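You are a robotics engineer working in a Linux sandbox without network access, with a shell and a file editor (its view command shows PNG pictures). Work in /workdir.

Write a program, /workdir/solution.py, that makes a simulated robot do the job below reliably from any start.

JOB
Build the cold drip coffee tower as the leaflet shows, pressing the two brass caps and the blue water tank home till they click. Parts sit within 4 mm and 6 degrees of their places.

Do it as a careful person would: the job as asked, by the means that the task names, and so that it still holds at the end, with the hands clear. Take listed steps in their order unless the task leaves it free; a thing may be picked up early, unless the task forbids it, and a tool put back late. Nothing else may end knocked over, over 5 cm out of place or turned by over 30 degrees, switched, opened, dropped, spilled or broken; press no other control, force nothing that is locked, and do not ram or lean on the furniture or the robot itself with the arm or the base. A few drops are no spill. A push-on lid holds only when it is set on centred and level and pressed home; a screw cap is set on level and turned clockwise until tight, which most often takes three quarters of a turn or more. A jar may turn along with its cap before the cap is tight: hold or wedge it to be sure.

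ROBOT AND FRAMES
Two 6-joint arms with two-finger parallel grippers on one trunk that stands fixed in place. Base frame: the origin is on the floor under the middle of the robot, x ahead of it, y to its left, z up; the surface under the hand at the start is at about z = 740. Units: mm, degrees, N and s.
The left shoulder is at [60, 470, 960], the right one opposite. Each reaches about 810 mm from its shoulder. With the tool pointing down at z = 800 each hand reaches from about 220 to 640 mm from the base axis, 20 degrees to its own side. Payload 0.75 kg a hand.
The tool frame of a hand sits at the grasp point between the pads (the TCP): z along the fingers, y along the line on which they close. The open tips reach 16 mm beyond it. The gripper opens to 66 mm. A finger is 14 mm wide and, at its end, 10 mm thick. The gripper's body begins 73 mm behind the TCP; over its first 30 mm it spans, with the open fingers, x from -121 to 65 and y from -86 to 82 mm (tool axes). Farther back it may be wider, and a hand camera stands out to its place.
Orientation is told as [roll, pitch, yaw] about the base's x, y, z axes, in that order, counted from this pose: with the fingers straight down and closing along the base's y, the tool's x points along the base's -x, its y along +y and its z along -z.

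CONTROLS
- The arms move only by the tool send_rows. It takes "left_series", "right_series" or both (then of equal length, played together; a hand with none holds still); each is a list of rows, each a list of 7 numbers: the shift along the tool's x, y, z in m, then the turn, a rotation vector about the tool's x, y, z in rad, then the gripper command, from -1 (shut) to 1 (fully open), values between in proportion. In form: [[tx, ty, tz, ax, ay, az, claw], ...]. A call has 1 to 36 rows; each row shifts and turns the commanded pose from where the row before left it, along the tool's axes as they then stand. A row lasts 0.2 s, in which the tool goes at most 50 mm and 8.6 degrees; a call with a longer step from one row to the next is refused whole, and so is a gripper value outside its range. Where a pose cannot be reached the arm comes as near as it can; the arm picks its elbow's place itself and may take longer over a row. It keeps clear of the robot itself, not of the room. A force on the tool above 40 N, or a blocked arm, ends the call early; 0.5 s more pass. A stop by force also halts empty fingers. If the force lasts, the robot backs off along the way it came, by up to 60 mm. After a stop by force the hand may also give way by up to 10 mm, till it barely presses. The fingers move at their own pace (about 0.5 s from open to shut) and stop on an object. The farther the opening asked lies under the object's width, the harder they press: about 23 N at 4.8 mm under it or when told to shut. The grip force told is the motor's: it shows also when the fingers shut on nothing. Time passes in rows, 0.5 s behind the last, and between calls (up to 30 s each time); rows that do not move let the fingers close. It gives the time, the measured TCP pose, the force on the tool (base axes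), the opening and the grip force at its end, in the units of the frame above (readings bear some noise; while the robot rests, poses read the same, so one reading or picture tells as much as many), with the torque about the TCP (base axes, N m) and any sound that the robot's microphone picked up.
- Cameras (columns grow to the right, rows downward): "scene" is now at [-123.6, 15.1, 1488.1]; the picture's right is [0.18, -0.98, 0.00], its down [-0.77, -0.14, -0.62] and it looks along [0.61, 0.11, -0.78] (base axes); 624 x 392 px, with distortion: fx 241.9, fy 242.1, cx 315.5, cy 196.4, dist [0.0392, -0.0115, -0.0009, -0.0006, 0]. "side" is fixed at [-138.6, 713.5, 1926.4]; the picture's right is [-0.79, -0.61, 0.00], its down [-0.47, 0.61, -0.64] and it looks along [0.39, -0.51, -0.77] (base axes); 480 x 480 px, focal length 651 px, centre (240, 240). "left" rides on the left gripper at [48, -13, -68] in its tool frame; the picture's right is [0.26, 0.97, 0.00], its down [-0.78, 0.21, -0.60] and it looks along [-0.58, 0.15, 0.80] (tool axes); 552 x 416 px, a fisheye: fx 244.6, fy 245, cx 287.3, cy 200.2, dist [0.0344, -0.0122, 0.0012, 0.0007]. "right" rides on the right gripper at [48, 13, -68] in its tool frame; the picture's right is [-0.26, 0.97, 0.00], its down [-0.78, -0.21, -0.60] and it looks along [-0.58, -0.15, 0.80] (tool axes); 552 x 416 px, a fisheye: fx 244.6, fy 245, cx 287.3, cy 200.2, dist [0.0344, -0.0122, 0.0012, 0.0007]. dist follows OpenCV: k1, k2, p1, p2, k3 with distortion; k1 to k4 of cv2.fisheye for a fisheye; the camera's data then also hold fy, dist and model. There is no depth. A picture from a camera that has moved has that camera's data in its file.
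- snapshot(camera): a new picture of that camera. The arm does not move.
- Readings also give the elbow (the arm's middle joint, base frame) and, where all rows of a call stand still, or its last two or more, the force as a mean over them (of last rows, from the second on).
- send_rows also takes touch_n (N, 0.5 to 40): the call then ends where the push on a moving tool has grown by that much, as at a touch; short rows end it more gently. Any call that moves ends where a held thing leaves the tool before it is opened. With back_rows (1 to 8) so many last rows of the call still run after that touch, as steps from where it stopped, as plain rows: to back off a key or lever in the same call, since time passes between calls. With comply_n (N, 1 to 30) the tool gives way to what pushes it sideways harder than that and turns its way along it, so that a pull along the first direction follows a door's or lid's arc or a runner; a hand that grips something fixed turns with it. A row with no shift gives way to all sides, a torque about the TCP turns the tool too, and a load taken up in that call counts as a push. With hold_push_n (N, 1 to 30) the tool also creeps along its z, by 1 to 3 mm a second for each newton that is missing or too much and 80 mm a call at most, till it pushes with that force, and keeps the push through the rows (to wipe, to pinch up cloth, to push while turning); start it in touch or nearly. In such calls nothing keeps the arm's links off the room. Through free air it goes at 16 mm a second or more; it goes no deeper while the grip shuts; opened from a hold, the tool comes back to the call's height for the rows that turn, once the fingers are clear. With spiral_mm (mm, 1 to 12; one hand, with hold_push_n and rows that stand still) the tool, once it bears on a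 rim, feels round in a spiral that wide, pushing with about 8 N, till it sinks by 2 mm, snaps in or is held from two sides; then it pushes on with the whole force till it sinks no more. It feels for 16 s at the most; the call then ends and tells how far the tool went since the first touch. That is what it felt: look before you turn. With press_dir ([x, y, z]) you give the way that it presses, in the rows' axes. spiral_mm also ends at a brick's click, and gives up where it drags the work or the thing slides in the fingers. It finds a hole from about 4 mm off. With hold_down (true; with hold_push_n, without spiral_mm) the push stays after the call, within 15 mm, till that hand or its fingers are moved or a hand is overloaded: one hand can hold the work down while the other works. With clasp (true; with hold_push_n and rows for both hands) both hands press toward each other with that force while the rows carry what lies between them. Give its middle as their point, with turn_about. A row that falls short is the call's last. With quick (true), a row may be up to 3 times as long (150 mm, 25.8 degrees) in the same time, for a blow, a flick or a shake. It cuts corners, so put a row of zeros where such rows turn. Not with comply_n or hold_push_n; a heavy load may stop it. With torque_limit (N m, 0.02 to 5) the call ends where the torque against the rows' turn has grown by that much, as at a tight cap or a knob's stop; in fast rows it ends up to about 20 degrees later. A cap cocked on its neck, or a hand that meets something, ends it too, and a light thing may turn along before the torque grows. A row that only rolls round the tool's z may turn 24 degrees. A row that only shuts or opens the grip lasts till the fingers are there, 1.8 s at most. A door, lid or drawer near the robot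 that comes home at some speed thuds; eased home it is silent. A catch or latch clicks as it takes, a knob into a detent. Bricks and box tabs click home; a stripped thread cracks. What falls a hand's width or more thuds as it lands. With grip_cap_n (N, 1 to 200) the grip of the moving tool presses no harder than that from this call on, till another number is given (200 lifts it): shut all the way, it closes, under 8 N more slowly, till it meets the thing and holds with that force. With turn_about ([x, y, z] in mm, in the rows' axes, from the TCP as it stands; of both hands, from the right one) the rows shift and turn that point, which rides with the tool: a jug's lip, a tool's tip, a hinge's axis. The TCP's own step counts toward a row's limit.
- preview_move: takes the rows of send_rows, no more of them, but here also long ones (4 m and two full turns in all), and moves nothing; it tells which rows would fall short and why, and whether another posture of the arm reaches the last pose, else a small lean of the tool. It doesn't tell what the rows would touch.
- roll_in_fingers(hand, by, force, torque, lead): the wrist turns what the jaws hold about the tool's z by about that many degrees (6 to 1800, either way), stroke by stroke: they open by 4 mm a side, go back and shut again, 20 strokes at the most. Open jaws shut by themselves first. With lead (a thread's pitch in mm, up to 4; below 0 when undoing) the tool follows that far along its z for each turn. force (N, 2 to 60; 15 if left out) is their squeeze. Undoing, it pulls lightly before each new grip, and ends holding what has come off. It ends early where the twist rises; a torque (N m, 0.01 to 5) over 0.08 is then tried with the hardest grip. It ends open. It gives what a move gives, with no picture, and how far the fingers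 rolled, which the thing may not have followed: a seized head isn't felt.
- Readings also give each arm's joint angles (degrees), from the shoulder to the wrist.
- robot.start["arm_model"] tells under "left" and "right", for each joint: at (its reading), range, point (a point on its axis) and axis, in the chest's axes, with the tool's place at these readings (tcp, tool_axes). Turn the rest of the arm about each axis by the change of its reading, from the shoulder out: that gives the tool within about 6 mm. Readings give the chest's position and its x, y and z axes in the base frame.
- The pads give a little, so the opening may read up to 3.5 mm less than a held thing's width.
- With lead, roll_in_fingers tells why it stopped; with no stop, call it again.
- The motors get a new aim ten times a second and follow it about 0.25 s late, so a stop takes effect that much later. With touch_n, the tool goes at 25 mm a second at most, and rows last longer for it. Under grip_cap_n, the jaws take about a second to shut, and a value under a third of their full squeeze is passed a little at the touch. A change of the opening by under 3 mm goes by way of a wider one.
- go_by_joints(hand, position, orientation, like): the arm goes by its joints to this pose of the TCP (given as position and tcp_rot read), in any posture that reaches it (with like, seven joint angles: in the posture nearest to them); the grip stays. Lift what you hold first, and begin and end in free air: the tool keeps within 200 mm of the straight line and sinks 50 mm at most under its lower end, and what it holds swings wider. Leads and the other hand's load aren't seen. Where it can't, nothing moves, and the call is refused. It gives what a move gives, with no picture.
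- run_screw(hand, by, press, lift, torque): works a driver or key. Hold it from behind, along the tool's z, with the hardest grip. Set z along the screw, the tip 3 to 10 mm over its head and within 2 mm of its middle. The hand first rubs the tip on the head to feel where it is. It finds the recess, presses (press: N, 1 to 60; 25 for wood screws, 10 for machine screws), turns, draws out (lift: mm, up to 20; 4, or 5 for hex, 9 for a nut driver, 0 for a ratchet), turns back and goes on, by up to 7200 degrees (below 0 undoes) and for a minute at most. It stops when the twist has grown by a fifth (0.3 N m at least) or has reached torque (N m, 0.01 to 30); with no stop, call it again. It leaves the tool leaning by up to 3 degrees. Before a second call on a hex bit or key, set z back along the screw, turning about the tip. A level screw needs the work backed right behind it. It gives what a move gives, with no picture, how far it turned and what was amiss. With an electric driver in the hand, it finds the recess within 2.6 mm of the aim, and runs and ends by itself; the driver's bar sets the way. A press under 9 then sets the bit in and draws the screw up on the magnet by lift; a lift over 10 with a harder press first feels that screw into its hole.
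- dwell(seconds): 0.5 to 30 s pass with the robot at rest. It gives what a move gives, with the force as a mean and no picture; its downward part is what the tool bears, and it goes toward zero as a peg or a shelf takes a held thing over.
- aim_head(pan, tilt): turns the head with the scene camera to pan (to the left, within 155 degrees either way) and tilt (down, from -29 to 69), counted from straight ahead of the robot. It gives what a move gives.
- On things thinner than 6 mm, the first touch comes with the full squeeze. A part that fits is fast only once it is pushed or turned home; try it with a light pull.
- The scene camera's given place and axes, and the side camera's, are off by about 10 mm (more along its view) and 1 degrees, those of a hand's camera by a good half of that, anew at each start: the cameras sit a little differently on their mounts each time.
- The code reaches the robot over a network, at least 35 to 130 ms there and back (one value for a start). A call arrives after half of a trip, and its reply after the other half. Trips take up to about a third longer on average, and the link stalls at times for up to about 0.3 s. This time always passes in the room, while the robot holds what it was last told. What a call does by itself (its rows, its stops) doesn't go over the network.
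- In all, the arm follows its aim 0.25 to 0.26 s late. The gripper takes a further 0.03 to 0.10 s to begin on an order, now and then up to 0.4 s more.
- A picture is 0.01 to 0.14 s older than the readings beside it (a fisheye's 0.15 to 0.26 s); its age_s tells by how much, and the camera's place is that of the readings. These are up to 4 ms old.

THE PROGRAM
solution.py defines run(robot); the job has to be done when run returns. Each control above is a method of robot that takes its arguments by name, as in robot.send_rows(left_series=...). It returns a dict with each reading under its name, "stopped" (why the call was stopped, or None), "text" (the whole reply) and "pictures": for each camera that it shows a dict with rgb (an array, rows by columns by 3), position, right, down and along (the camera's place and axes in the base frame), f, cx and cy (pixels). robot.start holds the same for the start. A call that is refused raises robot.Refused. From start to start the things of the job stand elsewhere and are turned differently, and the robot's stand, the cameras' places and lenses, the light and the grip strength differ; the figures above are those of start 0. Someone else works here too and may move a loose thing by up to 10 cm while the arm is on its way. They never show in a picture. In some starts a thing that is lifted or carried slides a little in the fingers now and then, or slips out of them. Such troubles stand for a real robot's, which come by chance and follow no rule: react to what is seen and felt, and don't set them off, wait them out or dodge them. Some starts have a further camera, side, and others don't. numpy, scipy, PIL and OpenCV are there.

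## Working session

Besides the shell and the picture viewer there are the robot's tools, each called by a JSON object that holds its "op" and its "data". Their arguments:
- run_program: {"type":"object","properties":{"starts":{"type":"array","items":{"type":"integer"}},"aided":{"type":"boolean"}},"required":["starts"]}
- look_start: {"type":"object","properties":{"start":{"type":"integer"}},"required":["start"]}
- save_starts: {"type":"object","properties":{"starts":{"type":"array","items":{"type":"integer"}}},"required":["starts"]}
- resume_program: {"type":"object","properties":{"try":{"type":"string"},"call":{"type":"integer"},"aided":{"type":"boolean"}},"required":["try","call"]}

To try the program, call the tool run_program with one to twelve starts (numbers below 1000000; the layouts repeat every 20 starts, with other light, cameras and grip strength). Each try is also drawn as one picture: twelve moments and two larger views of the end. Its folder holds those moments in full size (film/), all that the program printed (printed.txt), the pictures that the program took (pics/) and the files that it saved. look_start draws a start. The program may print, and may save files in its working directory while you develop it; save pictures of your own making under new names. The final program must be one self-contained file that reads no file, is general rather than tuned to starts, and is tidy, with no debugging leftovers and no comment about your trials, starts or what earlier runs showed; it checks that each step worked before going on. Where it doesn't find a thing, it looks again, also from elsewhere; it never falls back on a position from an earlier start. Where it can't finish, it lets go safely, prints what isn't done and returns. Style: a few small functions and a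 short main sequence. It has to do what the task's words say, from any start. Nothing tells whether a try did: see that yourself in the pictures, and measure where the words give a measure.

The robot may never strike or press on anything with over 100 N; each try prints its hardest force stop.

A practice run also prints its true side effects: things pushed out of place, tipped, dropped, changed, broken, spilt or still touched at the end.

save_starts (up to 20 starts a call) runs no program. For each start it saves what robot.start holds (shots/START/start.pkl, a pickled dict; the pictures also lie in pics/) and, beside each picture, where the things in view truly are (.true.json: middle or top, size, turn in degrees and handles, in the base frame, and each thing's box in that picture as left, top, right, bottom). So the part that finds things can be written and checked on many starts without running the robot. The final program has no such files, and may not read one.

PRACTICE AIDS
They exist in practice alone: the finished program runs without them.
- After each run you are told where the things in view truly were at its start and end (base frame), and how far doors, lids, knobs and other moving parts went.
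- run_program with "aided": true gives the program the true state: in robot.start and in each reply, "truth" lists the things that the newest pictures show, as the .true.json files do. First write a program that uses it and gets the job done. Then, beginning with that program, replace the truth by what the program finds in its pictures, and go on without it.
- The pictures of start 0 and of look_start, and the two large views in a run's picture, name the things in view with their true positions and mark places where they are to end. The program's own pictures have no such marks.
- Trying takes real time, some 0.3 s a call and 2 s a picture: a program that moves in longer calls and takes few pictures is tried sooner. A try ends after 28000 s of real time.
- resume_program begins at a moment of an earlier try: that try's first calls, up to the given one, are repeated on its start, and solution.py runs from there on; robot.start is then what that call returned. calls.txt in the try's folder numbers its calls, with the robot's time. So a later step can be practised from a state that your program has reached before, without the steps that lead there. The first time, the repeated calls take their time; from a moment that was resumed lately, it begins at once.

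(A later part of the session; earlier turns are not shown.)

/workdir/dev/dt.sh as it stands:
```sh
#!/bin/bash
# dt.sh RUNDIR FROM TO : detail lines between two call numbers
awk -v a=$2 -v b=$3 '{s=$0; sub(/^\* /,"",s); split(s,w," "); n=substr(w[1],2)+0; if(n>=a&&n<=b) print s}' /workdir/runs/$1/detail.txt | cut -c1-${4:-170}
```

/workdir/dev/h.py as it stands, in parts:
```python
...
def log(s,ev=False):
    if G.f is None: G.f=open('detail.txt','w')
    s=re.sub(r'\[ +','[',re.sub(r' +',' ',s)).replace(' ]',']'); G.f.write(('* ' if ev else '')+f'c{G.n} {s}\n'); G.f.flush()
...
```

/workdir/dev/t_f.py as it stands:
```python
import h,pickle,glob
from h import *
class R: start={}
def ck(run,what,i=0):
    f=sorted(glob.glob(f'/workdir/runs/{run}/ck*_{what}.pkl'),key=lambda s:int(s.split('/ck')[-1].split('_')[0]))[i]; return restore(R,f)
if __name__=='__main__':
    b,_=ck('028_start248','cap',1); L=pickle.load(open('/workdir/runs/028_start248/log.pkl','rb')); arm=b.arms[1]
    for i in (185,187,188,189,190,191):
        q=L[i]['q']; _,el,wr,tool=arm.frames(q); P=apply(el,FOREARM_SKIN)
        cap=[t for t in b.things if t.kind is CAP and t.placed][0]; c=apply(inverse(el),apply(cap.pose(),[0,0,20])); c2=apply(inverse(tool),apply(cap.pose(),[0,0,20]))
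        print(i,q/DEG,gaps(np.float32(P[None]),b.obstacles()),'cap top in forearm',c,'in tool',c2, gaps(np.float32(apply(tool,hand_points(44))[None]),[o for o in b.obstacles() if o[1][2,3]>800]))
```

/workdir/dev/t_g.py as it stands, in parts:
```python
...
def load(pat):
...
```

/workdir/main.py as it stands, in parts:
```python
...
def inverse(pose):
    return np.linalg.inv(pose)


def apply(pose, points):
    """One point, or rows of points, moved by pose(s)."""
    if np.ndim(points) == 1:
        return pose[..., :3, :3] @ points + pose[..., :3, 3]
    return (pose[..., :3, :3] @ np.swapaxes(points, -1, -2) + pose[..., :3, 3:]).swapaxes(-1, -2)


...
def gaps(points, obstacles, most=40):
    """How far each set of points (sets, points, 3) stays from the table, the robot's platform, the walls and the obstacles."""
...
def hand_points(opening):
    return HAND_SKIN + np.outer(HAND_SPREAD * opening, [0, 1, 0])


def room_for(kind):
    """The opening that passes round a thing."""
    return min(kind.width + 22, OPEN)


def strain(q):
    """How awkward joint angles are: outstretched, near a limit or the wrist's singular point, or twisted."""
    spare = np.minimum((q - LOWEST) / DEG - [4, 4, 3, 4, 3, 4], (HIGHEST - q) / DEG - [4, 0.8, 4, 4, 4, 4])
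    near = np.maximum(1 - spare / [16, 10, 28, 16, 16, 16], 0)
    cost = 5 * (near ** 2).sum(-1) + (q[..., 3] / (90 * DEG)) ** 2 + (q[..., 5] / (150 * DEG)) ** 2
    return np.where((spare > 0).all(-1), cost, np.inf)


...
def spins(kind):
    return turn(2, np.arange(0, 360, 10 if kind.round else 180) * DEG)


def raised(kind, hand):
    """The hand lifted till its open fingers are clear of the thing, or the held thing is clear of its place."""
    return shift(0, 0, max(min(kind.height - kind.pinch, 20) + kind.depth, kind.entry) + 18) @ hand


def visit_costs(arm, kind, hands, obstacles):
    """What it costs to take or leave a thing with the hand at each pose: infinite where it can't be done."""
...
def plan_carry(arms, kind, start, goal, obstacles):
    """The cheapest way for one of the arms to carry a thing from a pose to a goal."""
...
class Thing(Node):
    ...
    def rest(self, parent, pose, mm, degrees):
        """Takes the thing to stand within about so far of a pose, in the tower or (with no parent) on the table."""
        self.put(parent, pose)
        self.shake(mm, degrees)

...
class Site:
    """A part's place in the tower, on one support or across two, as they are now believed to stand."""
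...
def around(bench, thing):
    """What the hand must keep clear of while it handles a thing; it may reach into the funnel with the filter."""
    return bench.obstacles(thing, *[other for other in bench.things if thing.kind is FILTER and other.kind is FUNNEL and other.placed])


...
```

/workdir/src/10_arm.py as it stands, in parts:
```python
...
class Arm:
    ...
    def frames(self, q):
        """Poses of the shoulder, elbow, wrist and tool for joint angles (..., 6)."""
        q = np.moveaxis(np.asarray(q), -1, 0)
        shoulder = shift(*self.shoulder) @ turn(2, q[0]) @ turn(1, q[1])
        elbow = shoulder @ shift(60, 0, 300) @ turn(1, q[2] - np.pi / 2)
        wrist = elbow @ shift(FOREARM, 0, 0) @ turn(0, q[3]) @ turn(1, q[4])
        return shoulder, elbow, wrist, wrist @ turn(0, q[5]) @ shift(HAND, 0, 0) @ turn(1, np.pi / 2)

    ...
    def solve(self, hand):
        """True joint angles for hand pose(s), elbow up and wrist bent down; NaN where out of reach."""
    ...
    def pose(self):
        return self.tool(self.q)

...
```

```bash
cd /workdir; dev/dt.sh 042_start315 470 580 210
```

```text
c470 L194 enter r j0.2/0.0 cap 0.73/156 d0.2/0.0 e[6.5 2. 1.8] lean 0.3/0 foot 212 off [-0.1 0.2 3.8] mis 0.2 op 20.8 F[-10. -7. -3.]
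c471 TEXT heard: snap
c472 L195 seat r j0.3/0.0 cap 0.68/128 d0.3/0.1 e[6.1 2.7 1.4] lean 0.4/0 foot 210 off [0.4 -0.6 1.4] mis 0.7 op 20.8 F[-9. -6. -0.]
c476 L196 check r j0.6/0.1 cap 0.83/122 d0.4/0.1 e[6. 2.4 -0.1] lean 0.4/0 foot 210 off [0.2 -0.5 -0.1] mis 0.5 op 43.9 F[-11. -7. -4.]
c477 L197 check l j0.2/0.0 cap 0.57/56 d1.0/0.1 e[5.5 2.2 0.8] lean 0.4/0 foot 210 off [-0. 0.1 0.8] mis 0.1
c477 == nozzle t808.1 cpu61
c477 take nozzle right cost 4.0 at [341.4 -147.1 740.1] lean 0 hand tilt 8/8
c480 L198 come_over r j1.7/0.1 nozzle 0.02/170 d0.0/0.0 e[-14.6 -68. 0.1] lean 0.0/180 foot 0 rel [5.3 -0.8 29.2] [0.2 0.2 0.5] op 57.5 F[0. 2. 3.]
c480 PRINT nozzle: it is not where it was
c482 search nozzle
c484 L199 close_views r j2.9/0.4 base:0.78 delf:0.83 pelf:0.86 dost:0.87 dish:0.26
c487 L200 close_views r j1.3/0.4 base:0.84 delf:0.79 pelf:0.73 dost:0.91 dost:0.95 post:0.86 post:0.69 dish:0.58 ccap:0.31 ccap:0.17 fnel:0.72 tank:0.73 fter:0.66 bker:0.35
c490 L201 close_views l j1.0/0.1 base:0.77 delf:0.72 pelf:0.81 dost:0.80 post:0.51 dish:0.34 ccap:0.41 fnel:0.58 fter:0.24 bker:0.39
c490 find nozzle 0.45 [361.1 -78.7 757.] tilt 180 views 3
c493 L202 close_views r j0.5/0.1 base:0.81 delf:0.81 pelf:0.81 dost:0.88 dost:0.98 post:0.81 dish:0.51 ccap:0.49 fnel:0.60 fter:0.45 bker:0.42
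c496 L203 close_views r j3.1/0.5 base:0.74 delf:0.77 pelf:0.75 dost:0.86 dost:0.91 post:0.73 post:0.68 dish:0.30 ccap:0.55 ccap:0.27 fnel:0.41 fter:0.25 bker:0.32
c499 L204 close_views l j3.1/0.3 base:0.70 delf:0.73 pelf:0.83 dost:0.90 post:0.59 post:0.69 dish:0.46 ccap:0.59 fnel:0.43 fter:0.25 bker:0.41
c499 find nozzle 0.48 [360.7 -78.9 757.1] tilt 180 views 6
c499 found nozzle e[4.7 0.1 0.1] lean 179.8/180 foot 0
c499 search nozzle
c502 L205 close_views r j0.2/0.2 base:0.79 delf:0.81 pelf:0.78 dost:0.82 dost:0.98 post:0.84 dish:0.50 ccap:0.43 fnel:0.55 fter:0.56 bker:0.50
c505 L206 close_views r j1.4/0.2 base:0.77 delf:0.76 pelf:0.74 dost:0.84 dost:0.95 post:0.74 post:0.67 dish:0.35 ccap:0.50 ccap:0.18 fnel:0.41 fter:0.26 bker:0.31
c508 L207 close_views l j2.1/0.2 base:0.72 delf:0.70 pelf:0.83 dost:0.90 post:0.51 post:0.66 dish:0.47 ccap:0.61 fnel:0.45 fter:0.28 bker:0.35
c508 find nozzle 0.46 [360.8 -78.8 757.] tilt 180 views 3
c508 found nozzle e[4.8 0.2 0.] lean 180.0/180 foot 0
c508 search nozzle
c511 L208 close_views r j0.5/0.1 base:0.79 delf:0.83 pelf:0.81 dost:0.83 dost:0.98 post:0.84 dish:0.49 ccap:0.41 fnel:0.55 fter:0.49 bker:0.38
c514 L209 close_views r j2.1/0.2 base:0.75 delf:0.76 pelf:0.75 dost:0.83 dost:0.83 post:0.74 post:0.65 dish:0.33 ccap:0.52 ccap:0.21 fnel:0.41 fter:0.30 bker:0.26
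c517 L210 close_views l j2.1/0.2 base:0.70 delf:0.70 pelf:0.84 dost:0.88 post:0.55 post:0.62 dish:0.46 ccap:0.61 fnel:0.31 fter:0.26 bker:0.37
c517 find nozzle 0.48 [359.7 -78.8 757.1] tilt 180 views 3
c517 found nozzle e[3.7 0.2 0.1] lean 179.7/180 foot 0
c517 search nozzle
c520 L211 close_views r j0.6/0.1 base:0.80 delf:0.82 pelf:0.81 dost:0.82 dost:0.98 post:0.83 dish:0.48 ccap:0.49 fnel:0.58 fter:0.54 bker:0.53
c523 L212 close_views r j1.5/0.3 base:0.72 delf:0.80 pelf:0.82 dost:0.86 post:0.48 dish:0.33 ccap:0.46 ccap:0.29 fnel:0.60 fter:0.21 bker:0.24
c526 L213 close_views l j2.5/0.5 base:0.76 delf:0.92 pelf:0.84 dost:0.65 post:0.89 dish:0.36 bker:0.19
c526 find nozzle 0.45 [361.2 -77.8 757.4] tilt 179 views 3
c526 found nozzle e[5.2 1.2 0.4] lean 178.8/180 foot 0
c526 search nozzle
c529 L214 close_views r j0.6/0.1 base:0.81 delf:0.84 pelf:0.83 dost:0.81 dost:0.97 post:0.85 dish:0.44 ccap:0.51 fnel:0.52 fter:0.48 bker:0.33
c532 L215 close_views r j0.9/0.1 base:0.76 delf:0.78 pelf:0.77 dost:0.84 dost:0.92 post:0.75 post:0.62 dish:0.38 ccap:0.51 ccap:0.24 fnel:0.40 fter:0.21 bker:0.26
c535 L216 close_views l j2.3/0.3 base:0.71 delf:0.70 pelf:0.82 dost:0.83 post:0.60 post:0.66 dish:0.45 ccap:0.58 fnel:0.40 fter:0.23 bker:0.41
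c535 find nozzle 0.47 [360.3 -78.9 757.1] tilt 180 views 3
c535 found nozzle e[4.3 0.1 0.1] lean 179.8/180 foot 0
c535 search nozzle
c538 L217 close_views r j0.9/0.2 base:0.79 delf:0.82 pelf:0.79 dost:0.87 dost:0.98 post:0.83 dish:0.51 ccap:0.45 fnel:0.51 fter:0.50 bker:0.43
c541 L218 close_views r j1.9/0.3 base:0.74 delf:0.77 pelf:0.80 dost:0.80 post:0.48 dish:0.33 ccap:0.43 ccap:0.29 fnel:0.65 fter:0.23 bker:0.20
c544 L219 close_views l j2.1/0.4 base:0.77 delf:0.93 pelf:0.87 dost:0.70 post:0.89 dish:0.37 bker:0.15
c544 find nozzle 0.47 [361. -77.9 757.] tilt 180 views 3
c544 found nozzle e[5. 1.1 0.] lean 179.9/180 foot 0
c544 PRINT Not done: nozzle, tank, lid (the nozzle could not be brought to its place).
c544 leave left [2.1 -0.8 1.1 -4.3 0.6 0.6], right [0.3 -0. 0.5 -0.1 -1.5 -1.5]
c545 END looks 220 t1063.5 wall 1128 cpu 76 mem 449
```

```bash
cd /workdir; grep -n "nozzle" runs/042_start315/detail.txt | head -8 | cut -c1-200; cat runs/042_start315/printed.txt | head -30; grep -h "MOVED" runs/04[02]*/detail.txt | cut -c1-140 | grep -v "post\|cap " | head -50
```

```text
33:c40 find nozzle 0.74 [340.7 -146. 757.] tilt 0 views 16
221:* c422 MOVED nozzle [336. -147. 757.] -> [356. -79. 757.] tilt 180
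249:c477 == nozzle t808.1 cpu61
250:c477 take nozzle right cost 4.0 at [341.4 -147.1 740.1] lean 0 hand tilt 8/8
251:c480 L198 come_over r j1.7/0.1 nozzle 0.02/170 d0.0/0.0 e[-14.6 -68. 0.1] lean 0.0/180 foot 0 rel [5.3 -0.8 29.2] [0.2 0.2 0.5] op 57.5 F[0. 2. 3.]
252:* c480 PRINT nozzle: it is not where it was
253:c482 search nozzle
257:c490 find nozzle 0.45 [361.1 -78.7 757.] tilt 180 views 3
* c205 MOVED filter [347. 298. 754.] -> [373. 370. 754.] tilt 0
* c61 MOVED beaker [283. 196. 775.] -> [300. 266. 775.] tilt 0
* c218 MOVED funnel [383. 279. 770.] -> [364. 323. 766.] tilt 90
* c43 MOVED beaker [482. 103. 775.] -> [553. 119. 775.] tilt 0
* c486 MOVED filter [436. -89. 880.] -> [433. -84. 880.] tilt 0
* c230 MOVED dish [354. 238. 748.] -> [359. 240. 748.] tilt 0
* c347 MOVED filter [431. 284. 754.] -> [431. 293. 754.] tilt 0
* c422 MOVED nozzle [336. -147. 757.] -> [356. -79. 757.] tilt 180
* c51 MOVED beaker [401. 187. 775.] -> [371. 239. 775.] tilt 0
```

```bash
cd /workdir; python3 tr.py 2>&1 | head -5; cat tr.py; python3 - <<'E'
import json,glob
for n in range(20):
    T=json.load(open(sorted(glob.glob(f'shots/{n}/pics/*scene*.true.json'))[0]))
    T=T if isinstance(T,list) else T.get('things',T)
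    print(n,[(t['name'].split()[-1],t['tilt']) for t in T if t.get('tilt',0)>3], [ (t['centre']) for t in T if 'nozzle' in t['name']])
E
```

```text
== 0 [337.0, 108.7, 981.2] [362.0, -210.7, 1053.4] [10.3, 51.7] [-0.0, 0.3, 959.9] ['scene', 'right', 'left', 'side'] [-123.6   15.1 1488.1]
   amber coffee funnel  [355, 420, 770] [52, 52, 60] -51 0
   blue water tank      [272, -365, 768] [58, 58, 72] -112 90
   brass drip nozzle    [358, -313, 753] [36, 36, 34] 148 50
   brass post cap       [310, -64, 750] [22, 22, 20] -24 0
import json,glob,pickle
def truth(s):
    out={}
    for f in glob.glob(f'/workdir/shots/{s}/pics/*.true.json'):
        for t in json.load(open(f))['things']:
            out[(t['name'],tuple(t['centre']))]=t
    return [out[k] for k in sorted(out)]
if __name__=='__main__':
  for s in range(20):
    d=pickle.load(open(f'shots/{s}/start.pkl','rb'))
    print('==',s,d['left_position'],d['right_position'],d['head pan, tilt'],d['chest position'],list(d['pictures']),d['pictures']['scene']['position'])
    for t in truth(s): print('  ',t['name'][:20].ljust(20),[int(v) for v in t['centre']],[int(v) for v in t['size']],int(t['yaw']),t['tilt'])
0 [('nozzle', 50), ('tank', 90)] [[358.0, -313.0, 753.0]]
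1 [] [[502.0, -97.0, 757.0]]
2 [] [[304.0, -147.0, 757.0]]
3 [] [[291.0, 4.0, 757.0]]
4 [('tank', 90)] [[305.0, -307.0, 757.0]]
5 [] [[307.0, -277.0, 757.0]]
6 [('tank', 90)] [[304.0, -86.0, 757.0]]
7 [] [[302.0, -421.0, 757.0]]
8 [] [[309.0, -119.0, 757.0]]
9 [] [[533.0, -222.0, 757.0]]
10 [] [[485.0, -225.0, 757.0]]
11 [] [[450.0, -249.0, 757.0]]
12 [] [[507.0, -165.0, 757.0]]
13 [] [[464.0, -249.0, 757.0]]
14 [] [[553.0, -198.0, 757.0]]
15 [] [[336.0, -147.0, 757.0]]
16 [] [[366.0, -208.0, 757.0]]
17 [] [[339.0, 29.0, 757.0]]
18 [('tank', 39)] [[411.0, -528.0, 757.0]]
19 [] [[297.0, -491.0, 757.0]]
```

```bash
cd /workdir; dev/dt.sh 042_start315 372 426 200; python3 - <<'E'
import pickle,sys,numpy as np
sys.path[:0]=['/workdir/dev','/workdir']
from h import *
L=pickle.load(open('/workdir/runs/042_start315/log.pkl','rb'))
for i,l in enumerate(L):
    t=[t for t in l['truth'] if 'nozzle' in t['name']]
    if t and 300<l['n']<440: print(i,l['n'],l['h'],t[0]['centre'],t[0]['tilt'],l['hand'][:3,3])
E
```

```text
c379 L164 line_up r j0.0/0.0 pale shelf 0.90/392 d0.1/0.0 e[7.8 2.8 1.4] lean 1.5/1 foot 226 off [-0. -0.1 28.9] mis 0.2 op 55.2 F[7. 5. 2.]
c380 L165 line_up l j0.3/0.1 pale shelf 0.73/264 d1.3/0.0 e[6.8 3. 0.7] lean 1.5/1 foot 226 off [-0.4 -1.3 28.2] mis 1.5
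c393 L166 line_up r j0.0/0.0 pale shelf 0.89/390 d0.1/0.0 e[6.3 2.4 1.1] lean 1.9/2 foot 228 off [0.2 0.2 29.6] mis 0.3 op 55.2 F[-6. -4. -4.]
c394 L167 line_up l j0.2/0.0 pale shelf 0.73/255 d0.6/0.0 e[5.8 2.5 0.7] lean 1.9/2 foot 228 off [0.1 -0.2 29.2] mis 0.3
c396 L168 enter r j0.0/0.0 pale shelf 0.90/391 d0.1/0.0 e[6.1 3.2 0.7] lean 0.8/1 foot 214 off [-0.5 -0. 14.2] mis 0.6 op 55.2 F[1. 1. 4.]
c398 L169 seat r j0.9/0.1 pale shelf 0.86/370 d1.2/2.6 e[5.8 2.3 -0.3] lean 3.2/4 foot 200 off [0.6 -0.3 5.2] mis 2.8 op 55.2 F[-4. -3. 7.]
c401 L170 work_in r j0.0/0.0 pale shelf 0.88/374 d0.1/0.1 e[6. 1.8 -2.5] lean 3.3/3 foot 204 off [0.2 -0.1 6.] mis 2.4 op 55.2 F[-6. -5. -3.]
c402 L171 work_in l j0.3/0.0 pale shelf 0.76/258 d2.2/0.1 e[6.3 0.7 -0.6] lean 3.4/3 foot 205 off [1.4 -0. 7.9] mis 3.8
c414 L172 seat r j1.1/0.1 pale shelf 0.87/372 d1.0/2.7 e[6.3 0.2 0.9] lean 0.9/1 foot 201 off [0.5 0.1 1.4] mis 0.6 op 55.2 F[-7. -6. 3.]
c418 L173 check r j0.1/0.0 pale shelf 0.90/284 d0.3/0.3 e[5.1 0.6 0.6] lean 0.7/0 foot 201 off [0.1 -0. 0.1] mis 0.3
c419 L174 check l j0.1/0.0 pale shelf 0.76/201 d0.1/0.2 e[5. 0.6 0.6] lean 0.4/0 foot 201 off [0.2 -0.1 0.1] mis 0.3
c419 == cap t714.0 cpu55
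c419 take cap right cost 7.1 at [345.5 -206.5 740.] lean 0 hand tilt 20/20
c422 MOVED nozzle [336. -147. 757.] -> [356. -79. 757.] tilt 180
c422 L175 come_over r j4.6/0.3 cap 0.90/148 d0.3/0.0 e[5.2 0.7 0.] lean 0.0/0 foot 0 rel [16.2 4. 32.] [-0.6 0.2 -0.1] op 44.1 F[-5. -4. 3.]
c424 L176 come_over r j0.5/0.1 cap 0.90/148 d0.3/0.0 e[5.5 0.9 0.1] lean 0.0/0 foot 0 rel [10.7 0.8 30.7] [-0. -0.1 -0.1] op 44.1 F[-5. -4. 4.]
c426 L177 grip r j2.2/0.2 cap 0.84/187 d0.4/0.0 e[5.9 0.7 0.1] lean 0.0/0 foot 0 rel [1.3 -1.9 -0.6] [-0.4 0. 0.2] op 44.1 F[0. -0. 4.]
132 301 left [336.0, -147.0, 757.0] 0 [560.7 166.7 864.6]
133 303 left [336.0, -147.0, 757.0] 0 [563.2 165.8 867.1]
134 305 left [336.0, -147.0, 757.0] 0 [564.3 165.1 817.2]
135 308 left [336.0, -147.0, 757.0] 0 [565.1 166.2 863.4]
136 311 left [336.0, -147.0, 757.0] 0 [332.4   0.5 840.7]
137 312 right [336.0, -147.0, 757.0] 0 [ 324.5 -156.2  872.8]
138 315 left [336.0, -147.0, 757.0] 0 [331.5  -2.2 826. ]
139 316 right [336.0, -147.0, 757.0] 0 [ 323.1 -156.   871.5]
140 318 left [336.0, -147.0, 757.0] 0 [332.2  -2.4 815.2]
141 320 left [336.0, -147.0, 757.0] 0 [333.   -2.7 803.5]
142 324 left [336.0, -147.0, 757.0] 0 [334.4  -2.6 854.3]
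143 325 right [336.0, -147.0, 757.0] 0 [ 322.3 -156.6  870.4]
144 328 right [336.0, -147.0, 757.0] 0 [330.6   0.7 852.9]
145 330 right [336.0, -147.0, 757.0] 0 [332.6   0.6 853.5]
146 332 right [336.0, -147.0, 757.0] 0 [334.   -1.3 805. ]
147 335 right [336.0, -147.0, 757.0] 0 [334.2  -1.3 851.8]
148 338 right [336.0, -147.0, 757.0] 0 [ 482.6 -185.8  963. ]
149 339 left [336.0, -147.0, 757.0] 0 [382.6 -60.7 991.8]
150 341 right [336.0, -147.0, 757.0] 0 [ 483.8 -184.7  947.2]
151 342 left [336.0, -147.0, 757.0] 0 [382.8 -61.6 993.2]
152 344 right [336.0, -147.0, 757.0] 0 [ 484.  -184.7  934.7]
153 346 right [336.0, -147.0, 757.0] 0 [ 484.3 -184.6  924.8]
154 350 right [336.0, -147.0, 757.0] 0 [ 486.  -184.4  975.9]
155 351 left [336.0, -147.0, 757.0] 0 [382.8 -63.  993.9]
156 354 right [336.0, -147.0, 757.0] 0 [ 585.6 -375.6  805.6]
157 356 right [336.0, -147.0, 757.0] 0 [ 586.7 -373.2  806.7]
158 358 right [336.0, -147.0, 757.0] 0 [ 586.7 -373.9  768.2]
159 361 right [336.0, -147.0, 757.0] 0 [ 586.8 -375.9  802.9]
160 365 right [336.0, -147.0, 757.0] 0 [ 480.7 -115.1  994.8]
161 366 left [336.0, -147.0, 757.0] 0 [353.4 -75.2 988.2]
162 369 right [336.0, -147.0, 757.0] 0 [ 481.5 -116.6  994.1]
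163 370 left [336.0, -147.0, 757.0] 0 [ 504.1   53.  1000.4]
164 379 right [336.0, -147.0, 757.0] 0 [ 481.7 -114.8  982.7]
165 380 left [336.0, -147.0, 757.0] 0 [ 505.    51.1 1000.8]
166 393 right [336.0, -147.0, 757.0] 0 [ 482.1 -115.3  983.5]
167 394 left [336.0, -147.0, 757.0] 0 [505.2  50.3 999.8]
168 396 right [336.0, -147.0, 757.0] 0 [ 482.1 -114.5  968.1]
169 398 right [336.0, -147.0, 757.0] 0 [ 481.9 -115.3  959.1]
170 401 right [336.0, -147.0, 757.0] 0 [ 482.1 -114.8  959.8]
171 402 left [336.0, -147.0, 757.0] 0 [505.4  49.3 999. ]
172 414 right [336.0, -147.0, 757.0] 0 [ 482.4 -115.   954.8]
173 418 right [336.0, -147.0, 757.0] 0 [ 484.  -115.1  997.2]
174 419 left [336.0, -147.0, 757.0] 0 [505.4  48.8 997.7]
175 422 right [356.0, -79.0, 757.0] 180 [ 349.3 -204.7  797.2]
176 424 right [356.0, -79.0, 757.0] 180 [ 345.9 -208.5  794. ]
177 426 right [356.0, -79.0, 757.0] 180 [ 343.9 -206.4  761.4]
178 429 right [356.0, -79.0, 757.0] 180 [ 343.3 -206.3  793.1]
179 432 right [356.0, -79.0, 757.0] 180 [ 477.1  -42.4 1006. ]
180 433 left [356.0, -79.0, 757.0] 180 [ 379.1   86.8 1039.5]
```

```bash
cd /workdir/dev; export OPENBLAS_NUM_THREADS=1; cat > t_r.py <<'E'
from t_f import *
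import sys
def why(run,what,i,look):
    b,_=ck(run,what,i); L=pickle.load(open(f'/workdir/runs/{run}/log.pkl','rb'))[look]
    arm=[a for a in b.arms if a.name==L['h']][0]; th=b.things[L['focus']]; kind=th.kind
    n=sum(t.placed for t in b.things)-1; site=Site(b,*STEPS[n]); obs=around(b,th)
    plan=plan_carry(b.arms,kind,th.pose(),site,obs)
    local=inverse(L['hand'])@L['things'][L['focus']][1]
    for name,g in(('plan',plan.grip),('real',inverse(local))):
        hands=site.pose()@spins(kind)@g; st=np.stack([hands,raised(kind,hands)],-3); q=arm.solve(st); ok=~np.isnan(q).any((1,2))
        print(run,what,name,plan.cost,'reach',ok.sum(),'costs',visit_costs(arm,kind,hands,obs)[ok])
        for k in np.flatnonzero(ok):
            P=hand_points(room_for(kind)); tips,rest=(gaps(np.float32(apply(st[k],P[s])),obs,20) for s in(P[:,2]>-20,P[:,2]<=-20)); fore=gaps(np.float32(apply(arm.frames(q[k])[1],FOREARM_SKIN)),obs,26)
            if np.isfinite(strain(q[k]-arm.offset)).all() and min(tips.min()+4,rest.min(),fore.min()-6)>-3: print('  ',k,(q[k,0]-arm.offset)/DEG,strain(q[k]-arm.offset),tips,rest,fore)
if __name__=='__main__':
    why('042_start302','darkpost',1,48); why('042_start302','nozzle',0,197); why('042_start314','nozzle',0,234)
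E
python3 t_r.py
```

```text
042_start302 darkpost plan 9.397673019821754 reach 3 costs [8.6 7.9 9.2]
   27 [-49.7  66.6  35.1 -12.7  30.1  21.8] [4.8 3.3] [ 8.3 20. ] [ 5.1 20. ] [26. 26.]
   28 [-52.3  65.7  37.    6.8  27.4  -3.4] [3.7 2.4] [ 3.4 20. ] [ 4.6 20. ] [26. 26.]
   29 [-54.9  67.4  33.6  25.2  31.5 -27.5] [5.8 4.1] [ 2.2 20. ] [ 5.6 20. ] [26. 26.]
042_start302 darkpost real 9.397673019821754 reach 3 costs [inf inf inf]
   27 [-49.8  66.4  35.8 -12.6  29.7  21.6] [4.5 2.9] [ 7.2 20. ] [ 3.9 20. ] [26. 26.]
   28 [-52.4  65.5  37.6   7.2  27.1  -4. ] [3.5 2.2] [ 2.2 20. ] [ 3.9 20. ] [26. 26.]
   29 [-55.   67.2  34.1  25.6  31.3 -28.1] [5.6 3.8] [ 1.1 20. ] [ 3.9 20. ] [26. 26.]
042_start302 nozzle plan 6.09961592362002 reach 7 costs [7.  5.6 5.1 5.  5.1 5.4 6.3]
   14 [ 49.1  47.1  40.  -21.   67.1  43.3] [1.2 3.2] [ 0.6 20. ] [20. 20.] [26. 26.]
   15 [ 47.5  43.6  46.6 -16.   60.6  32.1] [0.3 1.2] [ 0.6 20. ] [17.5 20. ] [26. 26.]
   16 [45.6 41.6 50.3 -9.6 56.4 19.1] [0.1 0.5] [ 0.6 20. ] [13.8 20. ] [26. 26.]
   17 [43.6 40.8 51.7 -2.1 54.6  4.9] [0.  0.3] [ 0.6 20. ] [13.8 20. ] [26. 26.]
   18 [41.6 41.2 51.   5.5 55.3 -9.5] [0.  0.4] [ 0.6 20. ] [16.2 20. ] [26. 26.]
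   19 [ 39.7  42.7  48.2  12.4  58.5 -23.1] [0.2 0.9] [ 0.6 20. ] [19. 20.] [26. 26.]
   20 [ 38.   45.7  42.7  18.1  64.1 -35.1] [0.8 2.2] [ 0.6 20. ] [20. 20.] [26. 26.]
042_start302 nozzle real 6.09961592362002 reach 7 costs [inf inf inf inf inf inf inf]
   14 [ 49.2  47.8  39.  -21.3  67.8  43.1] [1.4 3.6] [-0.5 20. ] [20. 20.] [26. 26.]
   15 [ 47.6  44.1  45.8 -16.4  61.1  32.1] [0.4 1.4] [-0.5 20. ] [17.1 20. ] [26. 26.]
   16 [ 45.7  42.   49.7 -10.1  56.7  19.3] [0.1 0.6] [-0.5 20. ] [13.4 20. ] [26. 26.]
   17 [43.8 41.1 51.3 -2.8 54.7  5.2] [0.  0.4] [-0.5 20. ] [14.1 20. ] [26. 26.]
   18 [41.8 41.4 50.8  4.9 55.3 -9.2] [0.  0.4] [-0.4 20. ] [16.1 20. ] [26. 26.]
   19 [ 39.9  42.9  48.1  11.9  58.3 -22.9] [0.2 0.9] [-0.4 20. ] [19.3 20. ] [26. 26.]
   20 [ 38.1  45.7  42.9  17.6  63.6 -35. ] [0.7 2.1] [-0.1 20. ] [20. 20.] [26. 26.]
042_start314 nozzle plan 4.248989140042173 reach 13 costs [4.3 4.2 4.3 4.3 4.5 4.9 5.6 7.  inf 5.9 5.1 4.6 4.4]
   0 [50.9 37.  52.8 -3.  78.2  8.2] [0.  0.3] [ 1.8 20. ] [20. 20.] [26. 26.]
   1 [50.  36.7 53.3 -0.3 77.6 -3. ] [0.  0.2] [ 1.8 20. ] [20. 20.] [26. 26.]
   2 [ 49.1  36.8  53.    2.4  77.9 -14.2] [0.  0.3] [ 1.8 20. ] [20. 20.] [26. 26.]
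   3 [ 48.2  37.4  52.    5.   79.1 -25.4] [0.  0.4] [ 1.8 20. ] [20. 20.] [26. 26.]
   4 [ 47.4  38.5  50.1   7.4  81.1 -36.3] [0.1 0.7] [ 1.8 20. ] [20. 20.] [26. 26.]
   5 [ 46.7  40.   47.3   9.5  83.9 -46.9] [0.3 1.2] [ 1.8 20. ] [20. 20.] [26. 26.]
   6 [ 46.   42.   43.6  11.2  87.4 -57. ] [0.7 2.2] [ 1.8 20. ] [20. 20.] [26. 26.]
   7 [ 45.6  44.7  38.8  12.5  91.7 -66.8] [1.5 4.2] [ 1.8 20. ] [20. 20.] [26. 26.]
   32 [ 53.8  42.9  42.2 -11.5  88.5  50.7] [0.9 2.7] [ 1.8 20. ] [20. 20.] [26. 26.]
   33 [53.3 40.6 46.2 -9.9 84.7 40.6] [0.4 1.5] [ 1.8 20. ] [20. 20.] [26. 26.]
   34 [52.6 38.9 49.3 -7.9 81.8 30.1] [0.1 0.8] [ 1.8 20. ] [20. 20.] [26. 26.]
   35 [51.8 37.7 51.4 -5.6 79.5 19.3] [0.  0.5] [ 1.8 20. ] [20. 20.] [26. 26.]
042_start314 nozzle real 4.248989140042173 reach 12 costs [inf inf inf inf inf inf inf inf inf inf inf inf]
   0 [51.  38.  51.1 -3.1 79.7  8.1] [0.  0.5] [-0.4 20. ] [20. 20.] [26. 26.]
   1 [50.1 37.7 51.8 -0.6 79.1 -2.9] [0.  0.4] [-0.5 20. ] [20. 20.] [26. 26.]
   2 [ 49.3  37.7  51.6   1.9  79.3 -14. ] [0.  0.4] [-0.5 20. ] [20. 20.] [26. 26.]
   3 [ 48.5  38.2  50.7   4.3  80.3 -25.1] [0.1 0.6] [-0.5 20. ] [20. 20.] [26. 26.]
   4 [ 47.7  39.2  49.1   6.6  82.  -35.9] [0.2 0.8] [-0.5 20. ] [20. 20.] [26. 26.]
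   5 [ 47.   40.6  46.6   8.5  84.5 -46.5] [0.4 1.4] [-0.5 20. ] [20. 20.] [26. 26.]
   6 [ 46.4  42.4  43.2  10.2  87.7 -56.7] [0.8 2.3] [-0.5 20. ] [20. 20.] [26. 26.]
   7 [ 46.   44.8  38.8  11.5  91.7 -66.6] [1.5 4.2] [-0.5 20. ] [20. 20.] [26. 26.]
   32 [ 53.6  43.9  40.4 -10.9  89.9  50.2] [1.1 3.3] [-0.4 20. ] [20. 20.] [26. 26.]
   33 [53.1 41.7 44.5 -9.4 86.3 40.1] [0.5 1.9] [-0.4 20. ] [20. 20.] [26. 26.]
   34 [52.5 40.  47.5 -7.6 83.3 29.8] [0.2 1.1] [-0.4 20. ] [20. 20.] [26. 26.]
   35 [51.7 38.8 49.7 -5.4 81.2 19.1] [0.1 0.7] [-0.4 20. ] [20. 20.] [26. 26.]
```

```bash
cd /workdir; cat src/08_shapes.py; cat build.py; cat dev/s_h.py; cat solution.py; ls dev
```

```text
# ---------------------------------------------------------------- shapes

class Hull:
    """A convex solid, as the planes that bound it."""

    def __init__(self, corners):
        self.corners = np.array(corners, float)
        self.planes = np.unique(ConvexHull(self.corners).equations.round(5), axis=0).astype(np.float32)
        self.middle = (self.corners.min(0) + self.corners.max(0)) / 2

    def heights(self, points):
        """How far rows of points lie outside each plane: (planes, points)."""
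        return self.planes[:, :3] @ np.float32(points).T + self.planes[:, 3:]

    @cache
    def skin(self, step):
        """Points all over the surface, at most a step apart."""
        points = []
        for face in self.corners[ConvexHull(self.corners).simplices]:
            count = int(norm(face - np.roll(face, 1, 0), axis=1).max() / step * 2) + 1
            points += [np.array([i, j, count - i - j]) @ face / count for i in range(count + 1) for j in range(count + 1 - i)]
        points = np.vstack([self.corners, points])
        return points[np.unique(np.round(points / step), axis=0, return_index=True)[1]]

    def hides(self, points, eye, grow):
        """Which points lie behind the solid, grown by so much."""
        near, far = self.heights([eye]) - grow, self.heights(points) - grow
        share = near / np.where(near == far, 1e-9, near - far)
        enter = np.where(near > 0, np.where(far < 0, share, 2), 0).max(0)
        leave = np.where((far > 0) & (near <= 0), share, 1).min(0)
        return enter < leave


@dataclass
class Shape:
    """Solids, and the straight edges, rings (x, radius, z) and turned walls (x, r0, z0, r1, z1) that show."""
    hulls: tuple = ()
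    edges: tuple = ()
    rings: tuple = ()
    walls: tuple = ()

    def __add__(self, other):
        return Shape(self.hulls + other.hulls, self.edges + other.edges, self.rings + other.rings, self.walls + other.walls)

    @cached_property
    def corners(self):
        return np.vstack([hull.corners for hull in self.hulls])

    @cached_property
    def balls(self):
        """Middle and radius of a ball round each solid."""
        return np.array([(*hull.middle, norm(hull.corners - hull.middle, axis=1).max()) for hull in self.hulls])

    def outline(self, eye, step):
        """Points along all lines that could show from eye, and the lines' directions there."""
        lines = list(self.edges)
        for x, r0, z0, r1, z1 in self.walls:
            graze = (r0 + (r1 - r0) * (eye[2] - z0) / (z1 - z0)) / np.hypot(eye[0] - x, eye[1])
            for side in (-1, 1) if abs(graze) < 1 else ():
                angle = np.arctan2(eye[1], eye[0] - x) + side * np.arccos(graze)
                lines.append([(x + r * np.cos(angle), r * np.sin(angle), z) for r, z in ((r0, z0), (r1, z1))])
        starts, ends = np.array(lines, float).reshape(-1, 2, 3).transpose(1, 0, 2)
        line, share = divide(np.int32(norm(ends - starts, axis=1) / step))
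        spans = (ends - starts)[line]
        circles = np.array(self.rings, float).reshape(-1, 3)
        ring, angle = divide(np.maximum(np.int32(2 * np.pi * circles[:, 1] / step), 4))
        (x, radius, z), cos, sin = circles[ring].T, np.cos(2 * np.pi * angle), np.sin(2 * np.pi * angle)
        return (np.vstack([starts[line] + share[:, None] * spans, np.array([x + radius * cos, radius * sin, z]).T]),
                np.vstack([spans / norm(spans, axis=1, keepdims=True), np.array([-sin, cos, 0 * z]).T]))


def divide(counts):
    """Divides some lines into so many pieces each: the line of every piece, and how far along it its middle lies."""
    line = np.repeat(np.arange(len(counts)), counts)
    return line, (np.cumsum(counts)[line] - np.arange(len(line)) - 0.5) / counts[line]


def lathe(*profile, x=0):
    """A turned shape from its (radius, height) corners, bottom first."""
    walls = tuple((x, *a, *b) for a, b in zip(profile, profile[1:]) if b[1] > a[1])
    angles = np.arange(16) * np.pi / 8
    hulls = tuple(Hull([(x + r * np.cos(a), r * np.sin(a), z) for r, z in ((r0, z0), (r1, z1)) for a in angles])
                  for _, r0, z0, r1, z1 in walls)
    return Shape(hulls, (), tuple((x, r, z) for r, z in profile), walls)


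def rings(*circles, x=0):
    return Shape(rings=tuple((x, r, z) for r, z in circles))


def prism(bottom, top):
    """The solid between two outlines with as many corners each."""
    edges = [pair for face in (bottom, top) for pair in zip(face, face[1:] + face[:1])] + list(zip(bottom, top))
    return Shape((Hull(bottom + top),), tuple(edges))


def block(xs, ys, zs):
    corners = [(xs[0], ys[0]), (xs[1], ys[0]), (xs[1], ys[1]), (xs[0], ys[1])]
    return prism(*([(x, y, z) for x, y in corners] for z in zs))


def slab(length, width, low, high):
    return block((-length / 2, length / 2), (-width / 2, width / 2), (low, high))


import glob
open('/workdir/main.py','w').write('\n\n'.join(open(f).read() for f in sorted(glob.glob('/workdir/src/*.py'))))
import sys; sys.path[:0]=['/workdir/dev','/workdir']
from h import run,G
import sys; sys.path[:0]=['/workdir/dev','/workdir']
from h import run,G
G.stop=1400
__pycache__
aid.py
an1.py
c1.py
c2.py
cam.py
ctl.py
d1.py
d2.py
d3.py
d4.py
d5.py
d6.py
d7.py
dt.sh
e1.py
e2.py
e3.py
e4.py
e5.py
e6.py
e7.py
e8.py
e9.py
ed.py
ev.sh
f1.py
f2.py
fe.py
g1.py
g2.py
g3.py
g4.py
g5.py
g6.py
geo.py
grid.py
h.py
kin.py
lk.py
mont.py
mv.py
off.py
p1.py
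p2.py
p3.py
p4.py
pf.sh
pl.sh
prof.py
q1.py
q10.py
q2.py
q3.py
q4.py
q5.py
q6.py
q7.py
q8.py
q9.py
rd.py
rec.py
replay.py
rp.py
s_aid.py
s_h.py
s_photo.py
s_survey.py
see.py
st.py
sv.py
t1.py
t10.py
t11.py
t2.py
t3.py
t4.py
t5.py
t6.py
t7.py
t8.py
t9.py
t_b.py
t_d.py
t_e.py
t_f.py
t_g.py
t_g2.py
t_g3.py
t_g4.py
t_l.py
t_l2.py
t_n.py
t_r.py
t_s.py
t_t.py
t_t2.py
t_t3.py
t_t4.py
t_v.py
unroll.py
vis.py
x1.py
x_shelf.py
zoom.py
```

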